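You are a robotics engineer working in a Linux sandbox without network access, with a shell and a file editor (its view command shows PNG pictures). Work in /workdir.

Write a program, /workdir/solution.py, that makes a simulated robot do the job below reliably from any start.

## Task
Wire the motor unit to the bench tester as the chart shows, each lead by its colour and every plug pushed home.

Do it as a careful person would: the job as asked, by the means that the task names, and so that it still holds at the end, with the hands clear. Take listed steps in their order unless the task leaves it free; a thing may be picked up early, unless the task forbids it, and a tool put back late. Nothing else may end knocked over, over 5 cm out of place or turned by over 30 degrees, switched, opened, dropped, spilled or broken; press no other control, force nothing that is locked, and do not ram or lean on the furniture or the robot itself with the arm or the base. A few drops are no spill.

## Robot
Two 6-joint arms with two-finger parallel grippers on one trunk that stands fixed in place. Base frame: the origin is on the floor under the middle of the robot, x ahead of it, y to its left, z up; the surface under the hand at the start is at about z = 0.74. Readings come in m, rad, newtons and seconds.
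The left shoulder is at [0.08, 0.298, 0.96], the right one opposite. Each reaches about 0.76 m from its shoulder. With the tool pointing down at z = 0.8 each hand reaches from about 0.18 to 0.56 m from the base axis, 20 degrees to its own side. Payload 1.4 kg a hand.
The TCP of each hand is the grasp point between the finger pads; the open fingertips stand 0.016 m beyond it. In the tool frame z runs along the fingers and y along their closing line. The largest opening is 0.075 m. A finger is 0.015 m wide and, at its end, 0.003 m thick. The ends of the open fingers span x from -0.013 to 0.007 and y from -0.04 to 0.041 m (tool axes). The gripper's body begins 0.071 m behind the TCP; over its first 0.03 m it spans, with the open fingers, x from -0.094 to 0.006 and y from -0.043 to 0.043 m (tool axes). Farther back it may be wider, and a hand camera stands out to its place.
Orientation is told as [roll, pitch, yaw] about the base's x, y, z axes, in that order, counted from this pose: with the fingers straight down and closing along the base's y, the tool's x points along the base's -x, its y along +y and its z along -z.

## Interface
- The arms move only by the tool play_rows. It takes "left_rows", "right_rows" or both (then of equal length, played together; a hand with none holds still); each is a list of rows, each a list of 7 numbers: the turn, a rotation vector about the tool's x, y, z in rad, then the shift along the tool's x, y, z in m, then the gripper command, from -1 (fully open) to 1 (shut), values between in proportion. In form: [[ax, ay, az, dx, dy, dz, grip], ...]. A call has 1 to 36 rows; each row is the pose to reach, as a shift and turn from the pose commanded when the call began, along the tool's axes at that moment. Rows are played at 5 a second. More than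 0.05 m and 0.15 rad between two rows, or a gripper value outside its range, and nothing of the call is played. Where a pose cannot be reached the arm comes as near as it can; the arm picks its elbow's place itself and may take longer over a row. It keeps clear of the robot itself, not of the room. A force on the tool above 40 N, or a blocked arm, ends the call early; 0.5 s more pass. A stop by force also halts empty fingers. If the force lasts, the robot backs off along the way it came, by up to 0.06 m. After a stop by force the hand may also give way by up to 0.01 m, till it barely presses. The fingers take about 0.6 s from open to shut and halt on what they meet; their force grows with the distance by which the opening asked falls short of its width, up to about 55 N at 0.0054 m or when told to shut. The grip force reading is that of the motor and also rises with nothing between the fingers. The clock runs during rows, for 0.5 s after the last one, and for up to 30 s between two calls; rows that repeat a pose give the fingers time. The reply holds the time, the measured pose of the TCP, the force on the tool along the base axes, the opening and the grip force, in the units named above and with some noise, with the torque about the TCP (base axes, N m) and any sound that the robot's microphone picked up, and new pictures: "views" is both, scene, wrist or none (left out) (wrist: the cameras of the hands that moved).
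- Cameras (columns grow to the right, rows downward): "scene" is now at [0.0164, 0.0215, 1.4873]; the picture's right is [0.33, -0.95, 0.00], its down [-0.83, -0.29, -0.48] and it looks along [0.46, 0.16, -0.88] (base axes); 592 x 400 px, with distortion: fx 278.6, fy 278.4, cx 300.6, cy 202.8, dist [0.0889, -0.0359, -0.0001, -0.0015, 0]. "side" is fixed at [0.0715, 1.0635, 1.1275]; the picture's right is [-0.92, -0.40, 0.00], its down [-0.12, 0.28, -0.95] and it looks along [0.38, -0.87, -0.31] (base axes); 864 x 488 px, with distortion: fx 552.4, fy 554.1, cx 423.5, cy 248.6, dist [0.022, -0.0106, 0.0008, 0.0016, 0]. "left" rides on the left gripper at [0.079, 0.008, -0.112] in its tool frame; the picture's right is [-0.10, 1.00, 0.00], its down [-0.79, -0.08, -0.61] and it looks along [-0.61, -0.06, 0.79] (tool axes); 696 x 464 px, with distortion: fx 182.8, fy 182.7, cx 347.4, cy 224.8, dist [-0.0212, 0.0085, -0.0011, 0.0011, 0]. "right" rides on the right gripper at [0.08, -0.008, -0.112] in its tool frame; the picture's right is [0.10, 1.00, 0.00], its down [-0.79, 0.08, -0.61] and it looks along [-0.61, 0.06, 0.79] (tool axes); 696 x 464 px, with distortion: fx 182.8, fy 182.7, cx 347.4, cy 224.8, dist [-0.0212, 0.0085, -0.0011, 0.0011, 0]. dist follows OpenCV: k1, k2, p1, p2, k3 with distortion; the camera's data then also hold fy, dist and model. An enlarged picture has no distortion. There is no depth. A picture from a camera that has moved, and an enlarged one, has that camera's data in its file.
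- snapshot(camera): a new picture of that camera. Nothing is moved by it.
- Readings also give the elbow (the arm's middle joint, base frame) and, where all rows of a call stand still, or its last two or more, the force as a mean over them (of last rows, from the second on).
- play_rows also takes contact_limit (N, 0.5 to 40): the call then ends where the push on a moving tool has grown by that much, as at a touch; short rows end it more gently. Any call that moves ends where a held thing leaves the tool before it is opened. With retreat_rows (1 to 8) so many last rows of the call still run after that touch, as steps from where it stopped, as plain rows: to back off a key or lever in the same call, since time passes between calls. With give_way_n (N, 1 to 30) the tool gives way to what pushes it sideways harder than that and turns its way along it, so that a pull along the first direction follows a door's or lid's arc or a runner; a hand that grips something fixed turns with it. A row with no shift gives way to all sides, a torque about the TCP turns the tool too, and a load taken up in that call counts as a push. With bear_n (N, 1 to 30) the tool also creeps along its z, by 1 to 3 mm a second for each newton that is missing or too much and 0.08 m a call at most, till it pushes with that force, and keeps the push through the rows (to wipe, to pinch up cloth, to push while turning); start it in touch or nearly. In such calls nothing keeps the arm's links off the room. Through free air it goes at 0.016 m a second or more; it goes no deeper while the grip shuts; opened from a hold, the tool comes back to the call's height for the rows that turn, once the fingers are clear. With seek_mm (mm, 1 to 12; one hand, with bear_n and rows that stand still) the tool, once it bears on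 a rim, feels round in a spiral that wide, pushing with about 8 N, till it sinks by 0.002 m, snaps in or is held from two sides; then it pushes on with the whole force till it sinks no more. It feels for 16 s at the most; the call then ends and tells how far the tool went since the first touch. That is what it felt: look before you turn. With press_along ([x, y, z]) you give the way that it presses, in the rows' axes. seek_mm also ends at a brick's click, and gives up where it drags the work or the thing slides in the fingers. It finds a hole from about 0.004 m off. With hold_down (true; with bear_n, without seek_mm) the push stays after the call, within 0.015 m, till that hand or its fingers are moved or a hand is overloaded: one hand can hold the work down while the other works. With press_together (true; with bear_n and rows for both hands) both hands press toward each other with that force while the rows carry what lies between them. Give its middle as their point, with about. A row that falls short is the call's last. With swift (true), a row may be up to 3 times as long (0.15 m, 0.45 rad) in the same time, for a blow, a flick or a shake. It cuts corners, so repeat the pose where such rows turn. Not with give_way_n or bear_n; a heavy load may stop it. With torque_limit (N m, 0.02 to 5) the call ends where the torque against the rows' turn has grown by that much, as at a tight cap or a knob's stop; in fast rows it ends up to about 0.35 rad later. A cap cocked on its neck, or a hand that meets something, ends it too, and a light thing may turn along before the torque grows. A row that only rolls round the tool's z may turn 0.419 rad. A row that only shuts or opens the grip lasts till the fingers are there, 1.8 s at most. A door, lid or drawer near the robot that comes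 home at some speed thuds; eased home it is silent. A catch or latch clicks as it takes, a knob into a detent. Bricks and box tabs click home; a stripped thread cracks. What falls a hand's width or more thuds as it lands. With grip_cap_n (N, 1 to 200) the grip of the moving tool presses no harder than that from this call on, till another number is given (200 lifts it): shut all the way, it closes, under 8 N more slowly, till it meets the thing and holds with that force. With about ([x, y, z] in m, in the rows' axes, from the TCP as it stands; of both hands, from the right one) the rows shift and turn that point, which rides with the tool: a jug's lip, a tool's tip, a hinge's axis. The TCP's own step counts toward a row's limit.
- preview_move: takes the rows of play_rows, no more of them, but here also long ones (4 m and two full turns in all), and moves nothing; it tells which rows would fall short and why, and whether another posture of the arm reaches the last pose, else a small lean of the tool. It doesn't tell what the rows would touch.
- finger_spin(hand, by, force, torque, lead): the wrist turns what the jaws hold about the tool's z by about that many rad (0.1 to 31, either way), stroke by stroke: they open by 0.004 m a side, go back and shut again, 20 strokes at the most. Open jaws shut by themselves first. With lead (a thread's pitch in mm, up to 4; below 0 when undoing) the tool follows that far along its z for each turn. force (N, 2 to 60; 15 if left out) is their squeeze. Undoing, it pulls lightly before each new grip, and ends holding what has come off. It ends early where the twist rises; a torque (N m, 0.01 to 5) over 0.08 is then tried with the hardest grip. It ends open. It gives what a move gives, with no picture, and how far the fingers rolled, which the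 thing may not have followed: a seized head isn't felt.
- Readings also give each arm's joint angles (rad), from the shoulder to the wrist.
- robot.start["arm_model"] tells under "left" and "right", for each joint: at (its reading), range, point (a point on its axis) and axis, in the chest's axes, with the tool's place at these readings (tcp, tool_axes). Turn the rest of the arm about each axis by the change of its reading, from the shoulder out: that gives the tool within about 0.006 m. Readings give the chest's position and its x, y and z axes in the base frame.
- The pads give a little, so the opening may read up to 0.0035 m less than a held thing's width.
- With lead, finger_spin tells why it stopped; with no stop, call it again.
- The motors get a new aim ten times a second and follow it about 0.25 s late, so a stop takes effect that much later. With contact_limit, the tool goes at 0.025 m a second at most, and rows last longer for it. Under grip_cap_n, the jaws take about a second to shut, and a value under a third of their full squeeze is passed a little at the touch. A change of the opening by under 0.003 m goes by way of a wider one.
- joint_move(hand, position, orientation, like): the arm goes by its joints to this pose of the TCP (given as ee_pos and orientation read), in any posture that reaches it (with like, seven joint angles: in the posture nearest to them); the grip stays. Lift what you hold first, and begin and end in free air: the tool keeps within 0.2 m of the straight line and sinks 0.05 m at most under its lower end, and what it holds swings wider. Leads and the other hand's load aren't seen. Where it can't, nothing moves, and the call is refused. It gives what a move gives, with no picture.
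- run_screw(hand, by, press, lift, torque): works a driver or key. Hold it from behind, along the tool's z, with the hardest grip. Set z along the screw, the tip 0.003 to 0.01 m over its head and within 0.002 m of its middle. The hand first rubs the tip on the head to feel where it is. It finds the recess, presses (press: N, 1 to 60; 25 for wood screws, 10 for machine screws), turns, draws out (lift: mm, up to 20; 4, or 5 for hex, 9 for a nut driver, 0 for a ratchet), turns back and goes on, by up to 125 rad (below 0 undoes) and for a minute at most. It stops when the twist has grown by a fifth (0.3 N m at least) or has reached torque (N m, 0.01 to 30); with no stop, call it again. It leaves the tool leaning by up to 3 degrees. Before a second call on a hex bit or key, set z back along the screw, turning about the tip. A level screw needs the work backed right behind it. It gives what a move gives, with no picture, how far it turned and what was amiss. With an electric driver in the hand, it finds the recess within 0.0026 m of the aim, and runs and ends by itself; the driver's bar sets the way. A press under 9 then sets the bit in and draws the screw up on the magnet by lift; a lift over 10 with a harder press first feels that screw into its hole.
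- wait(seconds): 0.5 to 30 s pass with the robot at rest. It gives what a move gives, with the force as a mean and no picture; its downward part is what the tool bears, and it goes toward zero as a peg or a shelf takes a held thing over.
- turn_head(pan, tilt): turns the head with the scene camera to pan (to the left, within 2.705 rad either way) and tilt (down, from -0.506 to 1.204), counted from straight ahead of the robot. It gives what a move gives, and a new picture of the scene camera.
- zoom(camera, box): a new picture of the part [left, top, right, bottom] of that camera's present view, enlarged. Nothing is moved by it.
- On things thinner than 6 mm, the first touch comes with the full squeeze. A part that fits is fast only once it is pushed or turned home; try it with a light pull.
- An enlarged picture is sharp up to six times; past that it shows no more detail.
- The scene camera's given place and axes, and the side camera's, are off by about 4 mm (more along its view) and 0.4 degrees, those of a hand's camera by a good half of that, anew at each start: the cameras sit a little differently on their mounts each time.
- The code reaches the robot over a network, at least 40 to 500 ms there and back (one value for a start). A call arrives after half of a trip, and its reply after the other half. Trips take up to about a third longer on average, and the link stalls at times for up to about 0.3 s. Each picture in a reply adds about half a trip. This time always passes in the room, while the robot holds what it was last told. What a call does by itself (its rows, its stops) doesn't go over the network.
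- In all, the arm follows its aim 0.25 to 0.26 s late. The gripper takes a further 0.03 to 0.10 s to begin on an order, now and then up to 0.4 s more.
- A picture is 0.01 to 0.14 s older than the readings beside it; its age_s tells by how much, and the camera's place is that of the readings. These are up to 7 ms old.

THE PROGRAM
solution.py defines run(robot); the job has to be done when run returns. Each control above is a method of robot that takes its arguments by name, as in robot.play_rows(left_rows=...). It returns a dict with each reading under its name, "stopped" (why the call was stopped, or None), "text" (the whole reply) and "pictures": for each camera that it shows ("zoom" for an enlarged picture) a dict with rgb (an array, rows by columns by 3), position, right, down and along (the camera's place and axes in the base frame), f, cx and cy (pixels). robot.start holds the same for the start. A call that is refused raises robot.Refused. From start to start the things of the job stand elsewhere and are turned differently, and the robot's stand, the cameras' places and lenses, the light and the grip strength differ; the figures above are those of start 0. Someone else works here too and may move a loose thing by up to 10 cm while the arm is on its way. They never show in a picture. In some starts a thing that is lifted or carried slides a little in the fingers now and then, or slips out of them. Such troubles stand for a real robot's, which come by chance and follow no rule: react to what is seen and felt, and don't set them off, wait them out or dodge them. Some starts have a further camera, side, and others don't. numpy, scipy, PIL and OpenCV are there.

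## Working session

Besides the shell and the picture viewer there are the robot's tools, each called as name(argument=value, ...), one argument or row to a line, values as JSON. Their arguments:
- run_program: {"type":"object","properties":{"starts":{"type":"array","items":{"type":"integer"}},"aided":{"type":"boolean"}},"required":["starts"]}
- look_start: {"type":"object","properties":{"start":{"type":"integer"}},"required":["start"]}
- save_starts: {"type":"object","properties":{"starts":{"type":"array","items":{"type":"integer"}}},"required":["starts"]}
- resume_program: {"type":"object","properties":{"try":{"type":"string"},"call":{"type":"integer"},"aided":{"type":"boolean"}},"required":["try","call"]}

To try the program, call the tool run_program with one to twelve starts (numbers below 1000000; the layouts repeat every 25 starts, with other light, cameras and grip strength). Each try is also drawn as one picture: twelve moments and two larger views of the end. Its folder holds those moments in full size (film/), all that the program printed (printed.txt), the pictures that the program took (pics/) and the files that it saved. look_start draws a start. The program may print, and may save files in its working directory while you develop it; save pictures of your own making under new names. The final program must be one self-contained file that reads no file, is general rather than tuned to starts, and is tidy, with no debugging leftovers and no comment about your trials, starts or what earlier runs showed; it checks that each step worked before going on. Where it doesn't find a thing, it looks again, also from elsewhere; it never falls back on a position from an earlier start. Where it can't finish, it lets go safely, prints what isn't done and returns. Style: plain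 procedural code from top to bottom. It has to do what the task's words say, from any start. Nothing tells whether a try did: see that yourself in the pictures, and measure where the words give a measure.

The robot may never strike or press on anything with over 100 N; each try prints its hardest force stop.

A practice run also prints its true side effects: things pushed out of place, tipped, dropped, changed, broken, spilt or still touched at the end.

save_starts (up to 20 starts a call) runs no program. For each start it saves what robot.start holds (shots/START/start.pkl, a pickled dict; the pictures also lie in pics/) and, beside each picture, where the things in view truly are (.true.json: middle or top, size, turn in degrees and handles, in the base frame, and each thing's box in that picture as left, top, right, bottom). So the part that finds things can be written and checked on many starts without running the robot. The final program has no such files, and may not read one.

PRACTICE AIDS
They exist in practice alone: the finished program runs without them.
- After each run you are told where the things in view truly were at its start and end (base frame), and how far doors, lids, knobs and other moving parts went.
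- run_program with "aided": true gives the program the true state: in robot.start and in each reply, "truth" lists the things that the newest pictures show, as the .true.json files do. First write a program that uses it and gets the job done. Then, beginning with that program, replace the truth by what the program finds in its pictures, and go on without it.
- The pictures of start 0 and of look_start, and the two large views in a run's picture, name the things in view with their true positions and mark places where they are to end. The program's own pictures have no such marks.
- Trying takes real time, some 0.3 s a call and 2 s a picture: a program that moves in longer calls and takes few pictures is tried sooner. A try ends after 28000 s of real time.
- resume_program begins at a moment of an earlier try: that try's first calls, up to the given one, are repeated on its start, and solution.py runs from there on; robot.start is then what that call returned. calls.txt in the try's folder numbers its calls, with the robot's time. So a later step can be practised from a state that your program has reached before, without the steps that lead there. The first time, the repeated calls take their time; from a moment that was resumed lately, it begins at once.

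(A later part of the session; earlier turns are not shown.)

```bash
cd /workdir && sed -n 900,1242p solution.py
```

```text
    for above in (0.022, 0.012):
        travel(bot, hand, [steer(bot, hand, *grasp_pose(plug, grasp, above))], 0.005, contact_limit=18)
    rows = [[0.0] * 6 + [OPEN]] * 10 + [[0.0] * 6 + [SHUT]] * 5
    order(bot, 'play_rows', **{hand + '_rows': rows}, bear_n=3, press_along=(-UP @ pose(bot, hand)[1]).tolist())
    place, axes = bot['aim'][hand] = pose(bot, hand)
    bot['grip'][hand], slit = SHUT, place + np.linspace(FINGERTIP[0], [0.0055, 0, -0.01], 40) @ axes.T
    pic = look(bot, hand, slit[0], 0.08)
    caught = {each: sample(cv2.dilate(colour_mask(pic, each), np.ones((1, 15))), project(pic, slit[None])).sum()
              for each in HUES}
    if DEBUG: print('  pinch', ((grasp_pose(plug, grasp)[0] - place) @ frame_along(plug[1]) * 1000).round(1), bot['now'][hand + '_force'], caught)
    if not 0.001 < bot['now'][hand + '_grip_width'] < 0.01 or caught[colour] < max(caught.values()):
        return None
    return {'hand': hand, 'centre': (plug[0] - place) @ axes, 'axis': plug[1] @ axes}


def let_go(bot, hand):
    set_grip(bot, hand, EASED)
    travel(bot, hand, [raised(bot, hand, 0.03)], 0.01)


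def way_to_lay(bot, held, place, axes):
    """The poses that lift the held plug clear and lay it on the table with the hand at that pose.
    One that hangs by its cable touches down first, and the cable is laid out behind it."""
    (now, now_axes), ahead = bot['aim'][held['hand']], axes @ held['centre'] * [1, 1, 0]
    high = max(now[2], place[2] + 0.045 + np.linalg.norm(ahead))
    return [(np.append(now[:2], high), now_axes), (np.append((place + ahead)[:2], high), axes),
            (place + 0.3 * ahead + 0.04 * UP, axes), (place + 0.003 * UP, axes)]


def put_down(bot, hand, way):
    travel(bot, hand, way[:-1])
    travel(bot, hand, way[-1:], 0.005, contact_limit=12)
    let_go(bot, hand)


def free_spots(bot, job, pic):
    """Places for a plug in front of its box, best first: bare, and with little slack in the cable."""
    side, face, other = SIDE[job['hand']], job['box']['face'], other_end(bot, job)
    anchor = other['near'] if other['held'] else socket_place(other['box']['face'], other['socket'])
    tied = other['held'] or other['state'] != 'out'

    def cost(spot):
        span = np.linalg.norm(spot[0] - anchor)
        cramped = clearance(bot, *grasp_pose(spot, SQUARE_GRASP)) < 0.02
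        return (3 * clutter(pic, spot) + cramped + bool(tied and span > LEAD_SPAN) - 0.5 * span
                + 0.5 * abs(face[0][0] - 0.1 - spot[0][0]))

    return sorted([(np.array([face[0][0] - x, face[0][1] + y * side, TABLE_Z + PLUG_RADIUS]), direction(yaw * side))
                   for x in np.arange(0.06, 0.16, 0.015) for y in np.arange(-0.1, 0.2, 0.015)
                   for yaw in (0.7, 1.0)], key=cost)


def ways_to_take(job, plug, pic, failures):
    """The ways to take a plug as (hand, purpose, grasps), best first: ready for its socket, or else
    just so that it can be moved, by its barrel or by its cable."""
    ways = [(job['hand'], 'plug in', barrel_grasps(pic, plug, PLUGGING_TURNS))] if failures < 2 else []
    for hand in sorted(SIDE, key=lambda hand: hand != job['hand']):
        ways += [(hand, 'move', barrel_grasps(pic, plug, BARREL_TURNS))] if failures < 3 else []
        ways += [(hand, 'drag', grasps) for grasps in cable_grasps(pic, job['colour'], plug)]
    return ways


def pick_up(bot, job, plug, pic):
    """Make one try for the plug, in the best way that can be done and hasn't failed at this place."""
    failed = [grasp for place, grasp in job['failed'] if np.linalg.norm(place - plug[0]) < 0.01]
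    busy = [each['held']['hand'] for each in bot['jobs'] if each['held']]
    for hand, purpose, grasps in ways_to_take(job, plug, pic, len(failed)):
        if hand in busy:
            continue
        if DEBUG: print('=== %.0f s' % bot['now']['time'], job['name'], job['colour'], 'try', job['tries'], {'plug in': '', 'move': 'None', 'drag': 'CABLE dist %.3f' % np.hypot(*grasps[2][2:])}[purpose], hand)
        untried = [grasp for grasp in grasps
                   if not any(np.allclose(grasp, each, 0, [0.1, 0.1, 0.015, 0.015]) for each in failed)]
        grasp, seen = approach(bot, hand, job['colour'], plug, untried)
        if grasp is None:
            park(bot, hand)
            continue
        if purpose == 'drag':
            held = seen and pinch_cable(bot, hand, job['colour'], seen, grasp)
        else:
            held = seen and take_hold(bot, hand, job['colour'], seen, grasp)
        if DEBUG: print('  width', bot['now'][hand + '_grip_width'], bot['now'][hand + '_grip_force'], bot['now'][hand + '_force'], 'WRONG' * (not held))
        if held:
            job['held'] = dict(held, spots=[] if purpose == 'plug in' else free_spots(bot, job, pic))
        else:
            job['failed'].append((plug[0], grasp))
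            let_go(bot, hand)
            park(bot, hand)
        return
    job['failed'] = []


def lay_clear(bot, job):
    """Lay a plug that is held in a makeshift way on the best free spot that the hand can reach."""
    hand, centre = job['held']['hand'], job['held']['centre']
    place, axes = bot['aim'][hand]
    now = heading(axes @ job['held']['axis'])
    for spot, part in product(job['held']['spots'][::20], (1.0, 0.6, 0.0)):
        swing = np.clip((heading(spot[1]) - now + np.pi) % (2 * np.pi) - np.pi, -2, 2)
        turned = turn(part * swing * UP) @ axes
        goal = place + (spot[0] - job['near'] + (axes - turned) @ centre) * [1, 1, 0]
        way = way_to_lay(bot, job['held'], goal, turned)
        if in_reach(bot, hand, way):
            if DEBUG: print('  lay at', spot[0], np.degrees(heading(spot[1])).round(), part)
            put_down(bot, hand, way)
            job.update(near=spot[0], failed=[])
            return
    let_go(bot, hand)


# ---------------------------------------------------------------- plugging it in

def sight(bot, job, held):
    """Look at the held plug and its socket. Updates `held` and gives the pin's tip from the
    socket's mouth, in the face's axes; None if either isn't seen."""
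    hand, box = job['hand'], job['box']
    if not holds_barrel(bot, hand):
        return None
    place, axes = pose(bot, hand)
    centre, axis = place + axes @ held['centre'], axes @ held['axis']
    for span in (0.125, 0.2):
        pic = look(bot, hand, centre + 0.004 * UP, span)
        face = see_face(pic, box, box['by_hand'].get(hand, box['face']))
        if face:
            break
    centre, axis, fit = refit_plug(pic, job['colour'], centre, axis, [0.003, 0.003, 0.003, 0.03, 0.1], True)
    if DEBUG: print('      held', ((centre - place) @ axes * 1000).round(1), np.degrees(np.arcsin(axis @ axes))[:2].round(1), 'fit', round(fit, 2), 'F', bot['now'][hand + '_force'])
    if face is None or fit < 0.36:
        return None
    box['by_hand'][hand] = face
    held.update(centre=(centre - place) @ axes, axis=axis @ axes)
    if DEBUG: print('    tip', ((centre + PIN_TIP * axis - socket_place(face, job['socket'])) @ face[1] * 1000).round(1), np.degrees(axis @ face[1])[1:].round(1))
    return (centre + PIN_TIP * axis - socket_place(face, job['socket'])) @ face[1]


def lined_up(job, held, axes, gap):
    """The hand's pose, turned least from `axes`, with the pin square to its socket and `gap` short of it."""
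    face = job['box']['by_hand'].get(job['hand'], job['box']['face'])
    inward = face[1][:, 0]
    axes = turn(np.cross(axes @ held['axis'], inward)) @ axes
    return socket_place(face, job['socket']) - (gap + PIN_TIP) * inward - axes @ held['centre'], axes


def sits_well(bot, job, held):
    """Whether the plug lies so in the fingers that it can go home without the hand meeting anything."""
    place, axes = lined_up(job, held, pose(bot, job['hand'])[1], -PIN_LENGTH)
    room = box_distance(job['box'], place + HAND_POINTS @ axes.T, job['box']['by_hand'][job['hand']])
    if DEBUG and room < 0.004: print('    room', room)
    return room > 0.001 and abs(np.arcsin(held['axis'][0]) + TILT) < 0.22 and np.linalg.norm(held['centre']) < 0.022


def line_up(bot, job, held):
    """Bring the pin's tip just short of the socket's mouth. Gives the tip as sight does, or None."""
    hand, last_gap = job['hand'], None
    for _ in range(8):
        tip = sight(bot, job, held)
        if tip is None or not sits_well(bot, job, held):
            return None
        aside = np.linalg.norm(tip[1:])
        if last_gap == 0.003 and tip[0] > -0.006 and aside < 0.0015:
            break
        last_gap = 0.003 if tip[0] > -0.02 and aside < 0.008 else 0.012
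        place, axes = steer(bot, hand, *lined_up(job, held, pose(bot, hand)[1], last_gap))
        inward = job['box']['by_hand'][hand][1][:, 0]
        if aside < 0.003:
            place += 0.25 * job['box']['by_hand'][hand][1][:, 1:] @ tip[1:]
        # Coming from behind each time leaves the joints' friction as it will be in the push.
        if not travel(bot, hand, [(place - 0.007 * inward, axes), (place, axes)], 0.005 if aside < 0.008 else 0.01):
            return None
    else:
        return sight(bot, job, held)
    return tip


def push_home(bot, job, held, tip):
    """Push the pin in, harder by stages, till it snaps home; True if it did, else the hand backs off."""
    hand = job['hand']
    inward, (start, axes) = job['box']['by_hand'][hand][1][:, 0], bot['aim'][hand]
    mouth, at_rest, bot['heard'] = start - tip[0] * inward, np.array(bot['now'][hand + '_force']), ''

    def pushing(depth, push=0 * UP):
        return leaning(bot, hand, (mouth + depth * inward, axes), push, held['centre'])

    moving = travel(bot, hand, [pushing(max(0.004, tip[0])), pushing(0.008, 5 * inward)], 0.002)
    push = 12 * inward
    for wanted in (None, 17, 20, 23):
        tip = sight(bot, job, held) if moving and 'snap' not in bot['heard'] else None
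        if tip is None or tip[0] < 0.0035 or np.linalg.norm(tip[1:]) > 0.003:
            break
        if wanted:
            push = push + 0.8 * (wanted * inward + bot['now'][hand + '_force'] - at_rest)
            if DEBUG: print('    push', push.round(1))
        moving = travel(bot, hand, [pushing(0.011, push)], 0.005)
    if DEBUG: print('    home' if bot['heard'] else '    MISS', bot['heard'], bot['now'][hand + '_force'])
    travel(bot, hand, [pushing(0.0105)], 0.007)
    if 'snap' not in bot['heard']:
        travel(bot, hand, [pushing(-0.012)], 0.005)
    return 'snap' in bot['heard']


def plug_in(bot, job):
    """Take the held plug to its socket and leave it there, or else back on the table."""
    hand, held, picked = job['hand'], job['held'], bot['aim'][job['hand']]
    inward = job['box']['face'][1][:, 0]
    place, axes = lined_up(job, held, tool_axes(0, -TILT, heading(inward)), 0.022 if job['box']['by_hand'] else 0.04)
    over = place + 0.03 * UP - 0.015 * inward
    lifted = np.append(picked[0][:2], over[2])
    lifted -= max(0.0, (lifted - over) @ inward) * inward * 0.5
    if DEBUG: print('=== %.0f s' % bot['now']['time'], job['name'], job['colour'], 'try', job['tries'], 'carry')
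    if travel(bot, hand, [(picked[0] + 0.02 * UP, picked[1]), (lifted, picked[1]), (over, axes), (place, axes)]):
        for _ in range(4):
            tip = line_up(bot, job, held)
            if tip is None:
                break
            if push_home(bot, job, held, tip):
                job['state'] = 'home'
                break
    if job['state'] == 'out' and holds_barrel(bot, hand):
        place, axes = bot['aim'][hand]
        travel(bot, hand, [(place - 0.015 * inward, axes)])
        put_down(bot, hand, way_to_lay(bot, held, *picked))
    else:
        let_go(bot, hand)


def deliver(bot, job):
    if job['held']['spots']:
        lay_clear(bot, job)
    else:
        plug_in(bot, job)
    park(bot, job['held']['hand'])
    job['held'] = None


def push_again(bot, job):
    """Take hold of a plug that stands proud of its socket and push it home."""
    hand = job['hand']
    plug = hover(bot, hand, job['colour'], job['seen'], SQUARE_GRASP)
    held = plug and take_hold(bot, hand, job['colour'], plug, SQUARE_GRASP)
    if held:
        tip = sight(bot, job, held)
        for _ in range(3):
            if tip is None or push_home(bot, job, held, tip):
                break
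            tip = line_up(bot, job, held)
    let_go(bot, hand)
    park(bot, hand)


# ---------------------------------------------------------------- the job

def take_next(bot, jobs, most_tries):
    """Take hold of the first of the jobs' plugs that lies free, or else of the least covered one.
    Gives its job, or None once no job is left that may still be tried."""
    while jobs := [job for job in jobs if job['state'] == 'out' and job['tries'] < most_tries]:
        found = []
        for job in jobs:
            seen = find_plug(bot, job)
            if seen is None:
                job['tries'] += 4
                continue
            found.append((clutter(seen[1], seen[0]), job, *seen))
            if DEBUG: print('found', job['name'], job['colour'], seen[0][0], np.degrees(heading(seen[0][1])).round(), 'clutter', round(found[-1][0], 3))
            if found[-1][0] < 0.02:
                break
        if found:
            _, job, plug, pic = min(found, key=lambda each: each[0])
            job['tries'] += 1
            pick_up(bot, job, plug, pic)
            if job['held']:
                return job
    return None


def slack_given(job):
    """How far toward the lead's other end a held plug goes next."""
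    way = (job['near'] - socket_place(job['box']['face'], job['socket']))[1] * SIDE[job['hand']]
    return -1.0 if job['held']['spots'] else way


def wire_front_leads(bot):
    """The two leads nearest the bench's edge could slide off it, so one end is held while the
    other is moved. The end that gives the cable more slack goes first."""
    found = [job for job in bot['jobs'] if job['hand'] == 'left' and find_plug(bot, job)]
    for front in sorted(found, key=lambda job: job['near'][0])[:2]:
        while ends := [job for job in (front, other_end(bot, front)) if job['held'] or take_next(bot, [job], 4)]:
            deliver(bot, max(ends, key=slack_given))


def wire(bot):
    """Do the job. Gives what is left undone, as a list of sentences."""
    if not find_boxes(bot):
        return ['nothing is wired: the sockets of the motor unit and the tester were not both found']
    chart = find_chart(bot)
    if chart is None:
        return ['nothing is wired: the chart could not be read']
    list_jobs(bot, *chart)
    wire_front_leads(bot)
    for most_tries in (4, 8, 12):
        for name in bot['boxes']:
            while job := take_next(bot, [job for job in bot['jobs'] if job['name'] == name], most_tries):
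                deliver(bot, job)
        check_sockets(bot)
        proud = [job for job in bot['jobs'] if job['state'] == 'proud']
        for job in proud:
            push_again(bot, job)
        if proud:
            check_sockets(bot)
        if all(job['state'] == 'home' for job in bot['jobs']):
            break
    return [f"the {job['colour']} plug is not home in socket {job['socket'] + 1} from the left of the {job['name']}"
            for job in bot['jobs'] if job['state'] != 'home']


def run(robot):
    bot = begin(robot)
    try:
        for hand in SIDE:
            park(bot, hand)
        undone = wire(bot)
    except robot.Refused as refusal:
        undone = [f'the wiring is unfinished: the robot refused a call ({refusal})']
        for hand in SIDE:
            if not bot['parked'][hand]:
                let_go(bot, hand)
                park(bot, hand)
    print('\n'.join('Not done: ' + line for line in undone) or 'All four leads are wired as the chart shows.')


DEBUG = True
np.set_printoptions(precision=4, suppress=True, linewidth=200)
import builtins
_log = open('log.txt', 'w', buffering=1)
def print(*a, **k):
    builtins.print(*a, **k, file=_log)
    if a and isinstance(a[0], str) and a[0].startswith(('Not done', 'All four')): builtins.print(*a)
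_order, _n = order, [0]
def order(bot, control, **arguments):
    reply = _order(bot, control, **arguments)
    _n[0] += 1
    extra = [l for l in reply['text'].split('\n') if not l.startswith(('time', 'left_', 'right_', 'chest', 'head ', 'stops so', 'every row', 'left joints', 'right joints')) and 'times; it' not in l]
    if extra: print('  !', _n[0], control, ' | '.join(extra)[:260])
    if control == 'zoom': print('  #%d' % _n[0], end=' ')
    return reply
```

run_program(
  starts=[1042,1024,1025,1026,1027,1028,1029,1030,1031,1032,1033,1034],
)

```text
start 1042: the program ran to its end; ended at 440 s after 306 calls; force stops 0; side effects: none; picture: runs/026_start1042/film.png
truly, at the start (base frame, m): red lead middle [0.465, 0.018, 0.743]; red plug middle [0.543, 0.351, 0.748], turned -68.0 degrees; red plug middle [0.48, -0.359, 0.747], turned -166.0 degrees; blue lead middle [0.346, 0.009, 0.743]; blue plug middle [0.365, 0.383, 0.747], turned -26.0 degrees; blue plug middle [0.386, -0.364, 0.747], turned -150.0 degrees; yellow lead middle [0.506, 0.002, 0.743]; yellow plug middle [0.53, 0.376, 0.747], turned -27.0 degrees; yellow plug middle [0.54, -0.371, 0.747], turned -151.0 degrees; green lead middle [0.43, 0.1, 0.743]; green plug middle [0.524, 0.461, 0.747], turned -25.0 degrees; green plug middle [0.415, -0.271, 0.747], turned -164.0 degrees
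truly, at the end (base frame, m): red lead middle [0.426, 0.033, 0.754]; red plug middle [0.552, 0.332, 0.782], turned -90.0 degrees; red plug middle [0.552, -0.244, 0.782], turned -89.0 degrees; blue lead middle [0.389, 0.039, 0.754]; blue plug middle [0.552, 0.284, 0.782], turned -90.0 degrees; blue plug middle [0.552, -0.148, 0.782], turned -90.0 degrees; yellow lead middle [0.496, 0.003, 0.748]; yellow plug middle [0.552, 0.236, 0.782], turned -91.0 degrees; yellow plug middle [0.534, -0.347, 0.747], turned -164.0 degrees; green lead middle [0.402, 0.018, 0.754]; green plug middle [0.552, 0.188, 0.782], turned -91.0 degrees; green plug middle [0.552, -0.196, 0.782], turned -90.0 degrees; outlet guard middle [0.405, 0.62, 0.77], turned -90.0 degrees
Not done: the yellow plug is not home in socket 4 from the left of the tester

start 1024: the program ran to its end; ended at 360 s after 229 calls; force stops 0; side effects: none; picture: runs/026_start1024/film.png
truly, at the start (base frame, m): red lead middle [0.404, 0.12, 0.743]; red plug middle [0.433, 0.493, 0.747], turned -28.0 degrees; red plug middle [0.433, -0.253, 0.747], turned -152.0 degrees; blue lead middle [0.296, 0.113, 0.743]; blue plug middle [0.327, 0.486, 0.747], turned -28.0 degrees; blue plug middle [0.324, -0.26, 0.747], turned -152.0 degrees; yellow lead middle [0.45, 0.12, 0.743]; yellow plug middle [0.479, 0.493, 0.747], turned -28.0 degrees; yellow plug middle [0.479, -0.253, 0.747], turned -152.0 degrees; green lead middle [0.358, 0.12, 0.743]; green plug middle [0.387, 0.493, 0.747], turned -28.0 degrees; green plug middle [0.387, -0.253, 0.747], turned -152.0 degrees
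truly, at the end (base frame, m): red lead middle [0.389, 0.136, 0.754]; red plug middle [0.502, 0.432, 0.782], turned -90.0 degrees; red plug middle [0.502, -0.144, 0.782], turned -90.0 degrees; blue lead middle [0.34, 0.143, 0.754]; blue plug middle [0.502, 0.384, 0.782], turned -90.0 degrees; blue plug middle [0.502, -0.048, 0.782], turned -89.0 degrees; yellow lead middle [0.378, 0.068, 0.753]; yellow plug middle [0.502, 0.336, 0.782], turned -91.0 degrees; yellow plug middle [0.502, -0.193, 0.782], turned -89.0 degrees; green lead middle [0.331, 0.122, 0.753]; green plug middle [0.502, 0.288, 0.782], turned -90.0 degrees; green plug middle [0.501, -0.096, 0.782], turned -90.0 degrees; outlet guard middle [0.355, 0.72, 0.77], turned -90.0 degrees
All four leads are wired as the chart shows.

start 1025: the program ran to its end; ended at 362 s after 242 calls; force stops 0; side effects: none; picture: runs/026_start1025/film.png
truly, at the start (base frame, m): red lead middle [0.404, 0.22, 0.743]; red plug middle [0.433, 0.593, 0.747], turned -28.0 degrees; red plug middle [0.433, -0.153, 0.747], turned -152.0 degrees; blue lead middle [0.304, 0.255, 0.743]; blue plug middle [0.341, 0.627, 0.747], turned -29.0 degrees; blue plug middle [0.325, -0.119, 0.747], turned -152.0 degrees; yellow lead middle [0.45, 0.22, 0.743]; yellow plug middle [0.479, 0.593, 0.747], turned -28.0 degrees; yellow plug middle [0.479, -0.153, 0.747], turned -152.0 degrees; green lead middle [0.324, 0.19, 0.743]; green plug middle [0.372, 0.562, 0.747], turned -31.0 degrees; green plug middle [0.336, -0.184, 0.747], turned -155.0 degrees
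truly, at the end (base frame, m): red lead middle [0.39, 0.238, 0.754]; red plug middle [0.502, 0.532, 0.782], turned -90.0 degrees; red plug middle [0.502, -0.044, 0.782], turned -90.0 degrees; blue lead middle [0.342, 0.242, 0.754]; blue plug middle [0.502, 0.484, 0.782], turned -90.0 degrees; blue plug middle [0.502, 0.052, 0.782], turned -90.0 degrees; yellow lead middle [0.377, 0.169, 0.753]; yellow plug middle [0.502, 0.436, 0.782], turned -91.0 degrees; yellow plug middle [0.502, -0.092, 0.782], turned -89.0 degrees; green lead middle [0.325, 0.192, 0.752]; green plug middle [0.502, 0.388, 0.782], turned -91.0 degrees; green plug middle [0.502, 0.004, 0.782], turned -90.0 degrees; outlet guard middle [0.355, 0.82, 0.77], turned -90.0 degrees
All four leads are wired as the chart shows.

start 1026: the program ran to its end; ended at 574 s after 372 calls; force stops 0; side effects: none; picture: runs/026_start1026/film.png
truly, at the start (base frame, m): red lead middle [0.404, 0.12, 0.743]; red plug middle [0.433, 0.493, 0.747], turned -28.0 degrees; red plug middle [0.433, -0.253, 0.747], turned -152.0 degrees; blue lead middle [0.336, 0.192, 0.743]; blue plug middle [0.416, 0.558, 0.747], turned -34.0 degrees; blue plug middle [0.307, -0.181, 0.747], turned -160.0 degrees; yellow lead middle [0.445, 0.054, 0.743]; yellow plug middle [0.45, 0.428, 0.747], turned -24.0 degrees; yellow plug middle [0.498, -0.317, 0.747], turned -148.0 degrees; green lead middle [0.291, 0.054, 0.743]; green plug middle [0.334, 0.411, 0.747], turned -42.0 degrees; green plug middle [0.316, -0.315, 0.747], turned -155.0 degrees
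truly, at the end (base frame, m): red lead middle [0.389, 0.139, 0.753]; red plug middle [0.502, 0.432, 0.782], turned -90.0 degrees; red plug middle [0.502, -0.144, 0.782], turned -89.0 degrees; blue lead middle [0.338, 0.147, 0.754]; blue plug middle [0.501, 0.384, 0.782], turned -90.0 degrees; blue plug middle [0.501, -0.048, 0.782], turned -90.0 degrees; yellow lead middle [0.377, 0.079, 0.754]; yellow plug middle [0.502, 0.336, 0.782], turned -90.0 degrees; yellow plug middle [0.5, -0.193, 0.782], turned -88.0 degrees; green lead middle [0.365, 0.087, 0.762]; green plug middle [0.502, 0.288, 0.782], turned -90.0 degrees; green plug middle [0.502, -0.096, 0.782], turned -89.0 degrees; outlet guard middle [0.355, 0.72, 0.77], turned -90.0 degrees
All four leads are wired as the chart shows.

start 1027: the program ran to its end; ended at 400 s after 260 calls; force stops 0; side effects: none; picture: runs/026_start1027/film.png
truly, at the start (base frame, m): red lead middle [0.354, 0.17, 0.743]; red plug middle [0.383, 0.543, 0.747], turned -28.0 degrees; red plug middle [0.383, -0.203, 0.747], turned -152.0 degrees; blue lead middle [0.218, 0.189, 0.743]; blue plug middle [0.25, 0.563, 0.747], turned -28.0 degrees; blue plug middle [0.245, -0.184, 0.747], turned -152.0 degrees; yellow lead middle [0.4, 0.17, 0.743]; yellow plug middle [0.429, 0.543, 0.747], turned -28.0 degrees; yellow plug middle [0.429, -0.203, 0.747], turned -152.0 degrees; green lead middle [0.277, 0.155, 0.743]; green plug middle [0.306, 0.529, 0.747], turned -28.0 degrees; green plug middle [0.308, -0.218, 0.747], turned -152.0 degrees
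truly, at the end (base frame, m): red lead middle [0.339, 0.187, 0.754]; red plug middle [0.452, 0.482, 0.782], turned -90.0 degrees; red plug middle [0.452, -0.094, 0.782], turned -90.0 degrees; blue lead middle [0.291, 0.192, 0.754]; blue plug middle [0.452, 0.434, 0.782], turned -90.0 degrees; blue plug middle [0.452, 0.002, 0.782], turned -90.0 degrees; yellow lead middle [0.329, 0.116, 0.753]; yellow plug middle [0.452, 0.386, 0.782], turned -90.0 degrees; yellow plug middle [0.452, -0.142, 0.782], turned -90.0 degrees; green lead middle [0.281, 0.173, 0.753]; green plug middle [0.45, 0.338, 0.782], turned -91.0 degrees; green plug middle [0.451, -0.046, 0.782], turned -90.0 degrees; outlet guard middle [0.305, 0.77, 0.77], turned -90.0 degrees; new impeller middle [0.43, 0.74, 0.752], turned -80.0 degrees
All four leads are wired as the chart shows.

start 1028: the program ran to its end; ended at 418 s after 229 calls; force stops 0; side effects: none; picture: runs/026_start1028/film.png
truly, at the start (base frame, m): red lead middle [0.404, 0.07, 0.743]; red plug middle [0.433, 0.443, 0.747], turned -28.0 degrees; red plug middle [0.433, -0.303, 0.747], turned -152.0 degrees; blue lead middle [0.321, 0.142, 0.743]; blue plug middle [0.383, 0.511, 0.747], turned -33.0 degrees; blue plug middle [0.329, -0.229, 0.747], turned -151.0 degrees; yellow lead middle [0.45, 0.07, 0.743]; yellow plug middle [0.479, 0.443, 0.747], turned -28.0 degrees; yellow plug middle [0.479, -0.303, 0.747], turned -152.0 degrees; green lead middle [0.333, 0.045, 0.744]; green plug middle [0.358, 0.411, 0.747], turned -33.0 degrees; green plug middle [0.345, -0.323, 0.747], turned -151.0 degrees
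truly, at the end (base frame, m): red lead middle [0.385, 0.089, 0.753]; red plug middle [0.502, 0.382, 0.782], turned -90.0 degrees; red plug middle [0.502, -0.194, 0.782], turned -90.0 degrees; blue lead middle [0.339, 0.101, 0.756]; blue plug middle [0.502, 0.334, 0.782], turned -90.0 degrees; blue plug middle [0.502, -0.098, 0.782], turned -90.0 degrees; yellow lead middle [0.387, 0.015, 0.753]; yellow plug middle [0.502, 0.286, 0.782], turned -91.0 degrees; yellow plug middle [0.502, -0.242, 0.782], turned -90.0 degrees; green lead middle [0.331, 0.054, 0.754]; green plug middle [0.502, 0.238, 0.782], turned -91.0 degrees; green plug middle [0.502, -0.146, 0.782], turned -90.0 degrees; outlet guard middle [0.355, 0.67, 0.77], turned -90.0 degrees
All four leads are wired as the chart shows.

start 1029: the program ran to its end; ended at 386 s after 235 calls; force stops 0; side effects: none; picture: runs/026_start1029/film.png
truly, at the start (base frame, m): red lead middle [0.349, 0.103, 0.743]; red plug middle [0.345, 0.478, 0.747], turned -22.0 degrees; red plug middle [0.411, -0.266, 0.747], turned -147.0 degrees; blue lead middle [0.241, 0.143, 0.743]; blue plug middle [0.273, 0.516, 0.747], turned -28.0 degrees; blue plug middle [0.267, -0.231, 0.747], turned -152.0 degrees; yellow lead middle [0.387, 0.199, 0.743]; yellow plug middle [0.433, 0.571, 0.747], turned -31.0 degrees; yellow plug middle [0.399, -0.175, 0.747], turned -155.0 degrees; green lead middle [0.309, 0.213, 0.743]; green plug middle [0.368, 0.583, 0.747], turned -32.0 degrees; green plug middle [0.309, -0.161, 0.747], turned -156.0 degrees
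truly, at the end (base frame, m): red lead middle [0.326, 0.188, 0.756]; red plug middle [0.451, 0.482, 0.782], turned -90.0 degrees; red plug middle [0.452, -0.094, 0.782], turned -90.0 degrees; blue lead middle [0.285, 0.202, 0.754]; blue plug middle [0.452, 0.434, 0.782], turned -90.0 degrees; blue plug middle [0.451, 0.002, 0.782], turned -89.0 degrees; yellow lead middle [0.35, 0.136, 0.753]; yellow plug middle [0.452, 0.386, 0.782], turned -90.0 degrees; yellow plug middle [0.452, -0.142, 0.782], turned -90.0 degrees; green lead middle [0.303, 0.178, 0.754]; green plug middle [0.452, 0.338, 0.782], turned -90.0 degrees; green plug middle [0.45, -0.046, 0.782], turned -89.0 degrees; outlet guard middle [0.305, 0.77, 0.77], turned -90.0 degrees; new impeller middle [0.43, 0.74, 0.752], turned -80.0 degrees
All four leads are wired as the chart shows.

start 1030: the program ran to its end; ended at 398 s after 236 calls; force stops 0; side effects: none; picture: runs/026_start1030/film.png
truly, at the start (base frame, m): red lead middle [0.454, 0.02, 0.743]; red plug middle [0.483, 0.393, 0.747], turned -28.0 degrees; red plug middle [0.483, -0.353, 0.747], turned -152.0 degrees; blue lead middle [0.352, -0.04, 0.743]; blue plug middle [0.36, 0.334, 0.747], turned -25.0 degrees; blue plug middle [0.401, -0.411, 0.747], turned -149.0 degrees; yellow lead middle [0.5, 0.02, 0.743]; yellow plug middle [0.529, 0.393, 0.747], turned -28.0 degrees; yellow plug middle [0.529, -0.354, 0.747], turned -152.0 degrees; green lead middle [0.394, 0.044, 0.743]; green plug middle [0.422, 0.417, 0.747], turned -28.0 degrees; green plug middle [0.424, -0.329, 0.747], turned -152.0 degrees
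truly, at the end (base frame, m): red lead middle [0.436, 0.038, 0.753]; red plug middle [0.552, 0.332, 0.782], turned -90.0 degrees; red plug middle [0.552, -0.244, 0.782], turned -90.0 degrees; blue lead middle [0.397, 0.035, 0.755]; blue plug middle [0.552, 0.284, 0.782], turned -90.0 degrees; blue plug middle [0.552, -0.148, 0.782], turned -90.0 degrees; yellow lead middle [0.437, -0.042, 0.753]; yellow plug middle [0.552, 0.236, 0.782], turned -90.0 degrees; yellow plug middle [0.552, -0.292, 0.782], turned -90.0 degrees; green lead middle [0.378, 0.003, 0.753]; green plug middle [0.551, 0.188, 0.782], turned -91.0 degrees; green plug middle [0.552, -0.196, 0.782], turned -90.0 degrees; outlet guard middle [0.405, 0.62, 0.77], turned -90.0 degrees
All four leads are wired as the chart shows.

start 1031: the program ran to its end; ended at 436 s after 260 calls; force stops 0; side effects: none; picture: runs/026_start1031/film.png
truly, at the start (base frame, m): red lead middle [0.328, 0.109, 0.743]; red plug middle [0.353, 0.483, 0.747], turned -27.0 degrees; red plug middle [0.359, -0.264, 0.747], turned -152.0 degrees; blue lead middle [0.231, 0.197, 0.743]; blue plug middle [0.25, 0.571, 0.747], turned -26.0 degrees; blue plug middle [0.271, -0.176, 0.747], turned -150.0 degrees; yellow lead middle [0.399, 0.187, 0.743]; yellow plug middle [0.431, 0.56, 0.747], turned -28.0 degrees; yellow plug middle [0.426, -0.186, 0.747], turned -152.0 degrees; green lead middle [0.31, 0.169, 0.743]; green plug middle [0.337, 0.543, 0.747], turned -27.0 degrees; green plug middle [0.359, -0.197, 0.747], turned -140.0 degrees
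truly, at the end (base frame, m): red lead middle [0.336, 0.185, 0.754]; red plug middle [0.451, 0.482, 0.782], turned -89.0 degrees; red plug middle [0.451, -0.094, 0.783], turned -89.0 degrees; blue lead middle [0.29, 0.192, 0.755]; blue plug middle [0.452, 0.434, 0.782], turned -90.0 degrees; blue plug middle [0.451, 0.002, 0.782], turned -89.0 degrees; yellow lead middle [0.326, 0.12, 0.754]; yellow plug middle [0.451, 0.386, 0.782], turned -90.0 degrees; yellow plug middle [0.451, -0.142, 0.782], turned -91.0 degrees; green lead middle [0.275, 0.151, 0.754]; green plug middle [0.451, 0.338, 0.782], turned -90.0 degrees; green plug middle [0.452, -0.046, 0.782], turned -89.0 degrees; outlet guard middle [0.305, 0.77, 0.77], turned -90.0 degrees; new impeller middle [0.43, 0.74, 0.752], turned -80.0 degrees
All four leads are wired as the chart shows.

start 1032: the program ran to its end; ended at 398 s after 235 calls; force stops 0; side effects: none; picture: runs/026_start1032/film.png
truly, at the start (base frame, m): red lead middle [0.404, 0.12, 0.743]; red plug middle [0.433, 0.493, 0.747], turned -28.0 degrees; red plug middle [0.433, -0.253, 0.747], turned -152.0 degrees; blue lead middle [0.289, 0.149, 0.743]; blue plug middle [0.336, 0.52, 0.747], turned -31.0 degrees; blue plug middle [0.301, -0.226, 0.747], turned -155.0 degrees; yellow lead middle [0.45, 0.12, 0.743]; yellow plug middle [0.479, 0.493, 0.747], turned -28.0 degrees; yellow plug middle [0.479, -0.253, 0.747], turned -152.0 degrees; green lead middle [0.358, 0.12, 0.743]; green plug middle [0.387, 0.493, 0.747], turned -28.0 degrees; green plug middle [0.387, -0.253, 0.747], turned -152.0 degrees
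truly, at the end (base frame, m): red lead middle [0.385, 0.138, 0.753]; red plug middle [0.502, 0.432, 0.782], turned -90.0 degrees; red plug middle [0.502, -0.144, 0.782], turned -90.0 degrees; blue lead middle [0.339, 0.149, 0.755]; blue plug middle [0.502, 0.384, 0.782], turned -90.0 degrees; blue plug middle [0.502, -0.048, 0.782], turned -91.0 degrees; yellow lead middle [0.387, 0.059, 0.753]; yellow plug middle [0.502, 0.336, 0.782], turned -90.0 degrees; yellow plug middle [0.501, -0.192, 0.782], turned -90.0 degrees; green lead middle [0.329, 0.114, 0.754]; green plug middle [0.501, 0.288, 0.782], turned -91.0 degrees; green plug middle [0.501, -0.096, 0.782], turned -90.0 degrees; outlet guard middle [0.355, 0.72, 0.77], turned -90.0 degrees
All four leads are wired as the chart shows.

start 1033: the program ran to its end; ended at 410 s after 258 calls; force stops 0; side effects: none; picture: runs/026_start1033/film.png
truly, at the start (base frame, m): red lead middle [0.354, 0.17, 0.743]; red plug middle [0.383, 0.543, 0.747], turned -28.0 degrees; red plug middle [0.383, -0.203, 0.747], turned -152.0 degrees; blue lead middle [0.233, 0.139, 0.743]; blue plug middle [0.249, 0.513, 0.747], turned -26.0 degrees; blue plug middle [0.276, -0.233, 0.747], turned -150.0 degrees; yellow lead middle [0.4, 0.17, 0.743]; yellow plug middle [0.429, 0.543, 0.747], turned -28.0 degrees; yellow plug middle [0.429, -0.203, 0.747], turned -152.0 degrees; green lead middle [0.293, 0.158, 0.743]; green plug middle [0.315, 0.532, 0.747], turned -27.0 degrees; green plug middle [0.33, -0.215, 0.747], turned -151.0 degrees
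truly, at the end (base frame, m): red lead middle [0.343, 0.188, 0.754]; red plug middle [0.452, 0.482, 0.782], turned -90.0 degrees; red plug middle [0.452, -0.094, 0.782], turned -90.0 degrees; blue lead middle [0.292, 0.191, 0.754]; blue plug middle [0.452, 0.434, 0.782], turned -90.0 degrees; blue plug middle [0.452, 0.002, 0.782], turned -90.0 degrees; yellow lead middle [0.329, 0.118, 0.753]; yellow plug middle [0.452, 0.386, 0.782], turned -90.0 degrees; yellow plug middle [0.452, -0.142, 0.782], turned -91.0 degrees; green lead middle [0.28, 0.174, 0.754]; green plug middle [0.451, 0.338, 0.783], turned -91.0 degrees; green plug middle [0.452, -0.046, 0.782], turned -90.0 degrees; outlet guard middle [0.305, 0.77, 0.77], turned -90.0 degrees
All four leads are wired as the chart shows.

start 1034: the program ran to its end; ended at 373 s after 231 calls; force stops 0; side effects: none; picture: runs/026_start1034/film.png
truly, at the start (base frame, m): red lead middle [0.404, 0.17, 0.743]; red plug middle [0.433, 0.543, 0.747], turned -28.0 degrees; red plug middle [0.433, -0.203, 0.747], turned -152.0 degrees; blue lead middle [0.293, 0.192, 0.743]; blue plug middle [0.329, 0.564, 0.747], turned -29.0 degrees; blue plug middle [0.315, -0.182, 0.747], turned -153.0 degrees; yellow lead middle [0.45, 0.17, 0.743]; yellow plug middle [0.479, 0.543, 0.747], turned -28.0 degrees; yellow plug middle [0.479, -0.203, 0.747], turned -152.0 degrees; green lead middle [0.358, 0.17, 0.743]; green plug middle [0.387, 0.543, 0.747], turned -28.0 degrees; green plug middle [0.387, -0.203, 0.747], turned -152.0 degrees
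truly, at the end (base frame, m): red lead middle [0.388, 0.187, 0.754]; red plug middle [0.502, 0.482, 0.782], turned -89.0 degrees; red plug middle [0.502, -0.094, 0.782], turned -90.0 degrees; blue lead middle [0.34, 0.193, 0.755]; blue plug middle [0.502, 0.434, 0.782], turned -90.0 degrees; blue plug middle [0.502, 0.002, 0.782], turned -89.0 degrees; yellow lead middle [0.378, 0.119, 0.754]; yellow plug middle [0.502, 0.386, 0.782], turned -90.0 degrees; yellow plug middle [0.501, -0.142, 0.782], turned -91.0 degrees; green lead middle [0.33, 0.171, 0.754]; green plug middle [0.502, 0.338, 0.782], turned -91.0 degrees; green plug middle [0.5, -0.046, 0.782], turned -89.0 degrees; outlet guard middle [0.355, 0.77, 0.77], turned -90.0 degrees
All four leads are wired as the chart shows.
```

```bash
cd /workdir && python3 summ.py 026 && grep -n -v '^      \|^    tip\|^  #[0-9]*       face' runs/026_start1042/log.txt | tail -70 | cut -c1-330
```

```text
026_start1024 Tb4 Mb4 Mg4 Tg4 My4 Mr5 Tr4 <Ty 292s CLEAR> Ty4 | min 0.1 OK
026_start1025 <Tb 22s aside> Tb5(36s room*4) Mb4 Tg5 Mg5 My5 Mr4 Tr4 <Ty 292s CLEAR> Ty4 | min 0.2 OK
026_start1026 Tg6(38s fit0.59) Mg5 <Mb 100s stopped*1> <Tb 113s CLEAR> Mb4 Tb30(181s MISS MISS MISS MISS stopped*4 NOSNAP fit0.44) Tb5(309s fit0.58) My5 Mr4 Tr6 Ty15(484s MISS pop*1 stopped*1 proud*1) | min -0.4 OK
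026_start1027 <Tb 25s CLEAR> Mb5 Tb4 Mg4 Tg4 My4 Mr4 Tr4 <Ty 331s CLEAR> Ty4 | min -0.8 OK
026_start1028 <Mg 10s aside stopped*1> Tg4 Mg4 <Mb 107s stopped*1> <Tb 124s rehover> Mb4 Tb4 My4 <Mr 250s stopped*1> Mr4 Tr4 <Ty 343s CLEAR> Ty4 | min 0.4 OK
026_start1029 <Mb 8s Fz12> <Tb 26s CLEAR> Mb5 Tb4 <Mr 130s aside> Tr4 Mr4 Mg4 <My 257s stopped*1> My4 Tg3 Ty4 | min -0.5 OK
026_start1030 <Tb 27s Fz11> Tb5 Mb4 <Tg 115s Fz12> Mg4 Tg5 My4 Mr5 Tr4 <Ty 321s CABLE0.045 w0.0019 stopped*1> Ty5 | min -0.1 OK
026_start1031 <Mb 8s rehover> <Tb 34s CLEAR> Mb4 Tb4 Mg4 Tg4 My4 Mr4 Tr5 <Ty 361s CLEAR> Ty4 | min -0.7 OK
026_start1032 <Tb 27s Fz10 rehover> Tb4 Mb4 <Mg 103s Fz10> Mg4 Tg5 My4 Mr6 Tr4 <Ty 326s CLEAR> Ty4(369s face25) | min -1.0 OK
026_start1033 <Mb 9s stopped*1> <Tb 27s CLEAR> Mb4 Tb4 <Mg 126s stopped*1> Mg5 Tg4 My4 Mr4 Tr4 <Ty 338s CLEAR> Ty5 | min 0.3 OK
026_start1034 <Mb 9s Fz12> <Tb 25s Fz10> Tb5 Mb4 Mg4 Tg4 My4 Mr5 Tr4 <Ty 302s CLEAR> Ty5 | min -0.5 OK
026_start1042 <Mb 10s stopped*1> Tb4 Mb8(82s MISS) Mg4 Tg4 <My 226s stopped*1> My4 Mr3(293s fit0.51) Tr4 <Ty 369s CABLE0.038 WRONG w0.0> | min 0.4 low plug is not home in socket 4 from the left of the tester
576:=== 396 s tester yellow try 11 CABLE dist 0.126 right
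577:  gaps [0. 0. 0. 0. 0. 0. 0. 0. 0. 0. 0. 0. 0. 0. 0. 0. 0. 0. 0. 0. 0. 0. 0. 0. 0. 0. 0. 0. 0. 0. 0. 0.]
578:=== 396 s tester yellow try 11 CABLE dist 0.140 right
579:  gaps [0. 0. 0. 0. 0. 0. 0. 0. 0. 0. 0. 0. 0. 0. 0. 0. 0. 0. 0. 0. 0. 0. 0. 0. 0. 0. 0. 0. 0. 0. 0. 0.]
580:=== 396 s tester yellow try 11 None left
581:  gaps [ 0.  0.  4.  0.  0.  0. 17.  0.  0.  0.  0.  7.  0.  0.  0.  0.  0.  3. 15.  0.]
582:  ! 292 preview_move left hand would fall short: row 1, 2, 3, 4, 5, 6, 7, 8, 9, 10, 11, 12, 13 (row 1: joint 4 at its end (1 is at the shoulder); short by 0.552 m and 1.344 rad; no clear posture reaches the last pose from here)
583:  ! 293 preview_move left hand would fall short: row 1, 2, 3, 4, 5, 6, 7, 8, 9, 10, 11, 12, 13 (row 1: joint 4 at its end (1 is at the shoulder); short by 0.539 m and 1.501 rad; no clear posture reaches the last pose from here)
584:  ! 294 preview_move left hand would fall short: row 1, 2, 3, 4, 5, 6, 7, 8, 9, 10, 11, 12, 13 (row 1: joint 4 at its end (1 is at the shoulder); short by 0.552 m and 1.152 rad; no clear posture reaches the last pose from here)
585:=== 396 s tester yellow try 11 CABLE dist 0.048 left
586:  gaps [ 0.  0.  0.  0.  0.  0.  0.  0.  0.  0.  0.  0.  0.  0.  0.  2.  0.  0.  0.  0.  0.  0.  1.  0.  0.  0.  0.  0.  0.  0.  0.  0.  0.  0. 15.  0.]
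587:  ! 295 preview_move left hand would fall short: row 1, 2, 3, 4, 5, 6, 7, 8, 9, 10, 11, 12, 13 (row 1: joint 6 at its end (1 is at the shoulder); short by 0.695 m and 1.902 rad; no clear posture reaches the last pose from here)
588:=== 396 s tester yellow try 11 CABLE dist 0.061 left
589:  gaps [0. 0. 0. 0. 0. 0. 0. 0. 0. 0. 0. 0. 0. 0. 0. 0. 0. 0. 0. 0. 0. 0. 5. 0. 0. 0. 0. 0. 0. 0. 0. 0.]
590:=== 396 s tester yellow try 11 CABLE dist 0.118 left
591:  gaps [0. 0. 0. 0. 0. 0. 0. 0. 0. 0. 0. 0. 0. 0. 0. 0. 0. 0. 0. 0. 0. 0. 0. 0. 0. 0. 0. 0. 0. 0. 0. 0. 0. 0. 0. 0.]
592:=== 396 s tester yellow try 11 CABLE dist 0.096 left
593:  gaps [0. 0. 0. 0. 0. 0. 0. 0. 0. 0. 0. 0. 0. 0. 0. 0. 0. 0. 0. 0. 0. 0. 4. 0. 0. 0. 0. 0. 0. 0. 0. 0.]
594:=== 396 s tester yellow try 11 CABLE dist 0.126 left
595:  gaps [0. 0. 0. 0. 0. 0. 0. 0. 0. 0. 0. 0. 0. 0. 0. 0. 0. 0. 0. 0. 0. 0. 0. 0. 0. 0. 0. 0. 0. 0. 0. 0.]
596:=== 396 s tester yellow try 11 CABLE dist 0.140 left
597:  gaps [0. 0. 0. 0. 0. 0. 0. 0. 0. 0. 0. 0. 0. 0. 0. 0. 0. 0. 0. 0. 0. 0. 0. 0. 0. 0. 0. 0. 0. 0. 0. 0.]
598:  #296 found tester yellow [ 0.538  -0.3465  0.7476] -75.0 clutter 0.0
599:=== 396 s tester yellow try 12  right
600:  gaps [0. 0. 0. 0. 0. 0. 0. 0. 0.]
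601:=== 396 s tester yellow try 12 None right
602:  gaps [ 0.  0.  4.  0.  0.  0. 17.  0.  0.  0.  0.  8.  0.  0.  0.  0.  0.  3. 15.  0.]
603:  ! 297 preview_move right hand would fall short: row 1, 2, 3, 4, 5, 7, 8, 10 (row 1: joint 4 at its end (1 is at the shoulder); short by 0.137 m and 0.157 rad; another posture of the arm reaches the last pose)
604:  ! 298 preview_move right hand would fall short: row 1 (row 1: joint 4 at its end (1 is at the shoulder); short by 0.023 m and 0.035 rad; another posture of the arm reaches the last pose)
605:  ! 299 preview_move right hand would fall short: row 1, 2, 3, 4, 5, 6, 7, 8, 9, 10, 11, 12, 13 (row 1: joint 4 at its end (1 is at the shoulder); short by 0.194 m and 0.262 rad; no clear posture reaches the last pose from here; it does with the tool turned by [0.14, -0.209, -0.07
606:=== 396 s tester yellow try 12 CABLE dist 0.047 right
607:  gaps [ 0.  0.  0.  0.  0.  0.  0.  0.  0.  0.  0.  0.  0.  0.  0.  2.  0.  0.  0.  0.  0.  0.  1.  0.  0.  0.  0.  0.  0.  0.  0.  0.  0.  0. 15.  0.]
608:  ! 300 preview_move right hand would fall short: row 9 (row 9: joint 6 at its end (1 is at the shoulder); short by 0.019 m and 0.017 rad; another posture of the arm reaches the last pose)
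609:=== 396 s tester yellow try 12 CABLE dist 0.061 right
610:  gaps [0. 0. 0. 0. 0. 0. 0. 0. 0. 0. 0. 0. 0. 0. 0. 0. 0. 0. 0. 0. 0. 0. 5. 0. 0. 0. 0. 0. 0. 0. 0. 0.]
611:=== 396 s tester yellow try 12 CABLE dist 0.118 right
612:  gaps [0. 0. 0. 0. 0. 0. 0. 0. 0. 0. 0. 0. 0. 0. 0. 0. 0. 0. 0. 0. 0. 0. 0. 0. 0. 0. 0. 0. 0. 0. 0. 0. 0. 0. 0. 0.]
613:=== 396 s tester yellow try 12 CABLE dist 0.096 right
614:  gaps [0. 0. 0. 0. 0. 0. 0. 0. 0. 0. 0. 0. 0. 0. 0. 0. 0. 0. 0. 0. 0. 0. 4. 0. 0. 0. 0. 0. 0. 0. 0. 0.]
615:=== 396 s tester yellow try 12 CABLE dist 0.126 right
616:  gaps [0. 0. 0. 0. 0. 0. 0. 0. 0. 0. 0. 0. 0. 0. 0. 0. 0. 0. 0. 0. 0. 0. 0. 0. 0. 0. 0. 0. 0. 0. 0. 0.]
617:=== 396 s tester yellow try 12 CABLE dist 0.139 right
618:  gaps [0. 0. 0. 0. 0. 0. 0. 0. 0. 0. 0. 0. 0. 0. 0. 0. 0. 0. 0. 0. 0. 0. 0. 0. 0. 0. 0. 0. 0. 0. 0. 0.]
619:=== 396 s tester yellow try 12 None left
620:  gaps [ 0.  0.  4.  0.  0.  0. 17.  0.  0.  0.  0.  8.  0.  0.  0.  0.  0.  3. 15.  0.]
621:  ! 301 preview_move left hand would fall short: row 1, 2, 3, 4, 5, 6, 7, 8, 9, 10, 11, 12, 13 (row 1: joint 4 at its end (1 is at the shoulder); short by 0.552 m and 1.344 rad; no clear posture reaches the last pose from here)
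622:  ! 302 preview_move left hand would fall short: row 1, 2, 3, 4, 5, 6, 7, 8, 9, 10, 11, 12, 13 (row 1: joint 4 at its end (1 is at the shoulder); short by 0.539 m and 1.518 rad; no clear posture reaches the last pose from here)
623:  ! 303 preview_move left hand would fall short: row 1, 2, 3, 4, 5, 6, 7, 8, 9, 10, 11, 12, 13 (row 1: joint 4 at its end (1 is at the shoulder); short by 0.552 m and 1.169 rad; no clear posture reaches the last pose from here)
624:=== 396 s tester yellow try 12 CABLE dist 0.047 left
625:  gaps [ 0.  0.  0.  0.  0.  0.  0.  0.  0.  0.  0.  0.  0.  0.  0.  2.  0.  0.  0.  0.  0.  0.  1.  0.  0.  0.  0.  0.  0.  0.  0.  0.  0.  0. 15.  0.]
626:  ! 304 preview_move left hand would fall short: row 1, 2, 3, 4, 5, 6, 7, 8, 9, 10, 11, 12, 13 (row 1: joint 6 at its end (1 is at the shoulder); short by 0.695 m and 1.902 rad; no clear posture reaches the last pose from here)
627:=== 396 s tester yellow try 12 CABLE dist 0.061 left
628:  gaps [0. 0. 0. 0. 0. 0. 0. 0. 0. 0. 0. 0. 0. 0. 0. 0. 0. 0. 0. 0. 0. 0. 5. 0. 0. 0. 0. 0. 0. 0. 0. 0.]
629:=== 396 s tester yellow try 12 CABLE dist 0.118 left
630:  gaps [0. 0. 0. 0. 0. 0. 0. 0. 0. 0. 0. 0. 0. 0. 0. 0. 0. 0. 0. 0. 0. 0. 0. 0. 0. 0. 0. 0. 0. 0. 0. 0. 0. 0. 0. 0.]
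631:=== 396 s tester yellow try 12 CABLE dist 0.096 left
632:  gaps [0. 0. 0. 0. 0. 0. 0. 0. 0. 0. 0. 0. 0. 0. 0. 0. 0. 0. 0. 0. 0. 0. 4. 0. 0. 0. 0. 0. 0. 0. 0. 0.]
633:=== 396 s tester yellow try 12 CABLE dist 0.126 left
634:  gaps [0. 0. 0. 0. 0. 0. 0. 0. 0. 0. 0. 0. 0. 0. 0. 0. 0. 0. 0. 0. 0. 0. 0. 0. 0. 0. 0. 0. 0. 0. 0. 0.]
635:=== 396 s tester yellow try 12 CABLE dist 0.139 left
636:  gaps [0. 0. 0. 0. 0. 0. 0. 0. 0. 0. 0. 0. 0. 0. 0. 0. 0. 0. 0. 0. 0. 0. 0. 0. 0. 0. 0. 0. 0. 0. 0. 0.]
637:  #305 check motor unit green home [0.6 0.5 0. ] 0.82
638:check motor unit yellow home [0.5 0.5 0. ] 0.82
639:check motor unit blue home [0.7 0.3 0. ] 0.83
640:check motor unit red home [ 0.4 -0.1  0. ] 0.83
641:  #306 check tester blue home [0.6 0.1 0. ] 0.83
642:check tester green home [ 0.6 -0.   0. ] 0.84
643:check tester red home [ 0.8 -0.2  0. ] 0.85
644:check tester yellow out [0. 0. 0.] 0.0
645:Not done: the yellow plug is not home in socket 4 from the left of the tester
```

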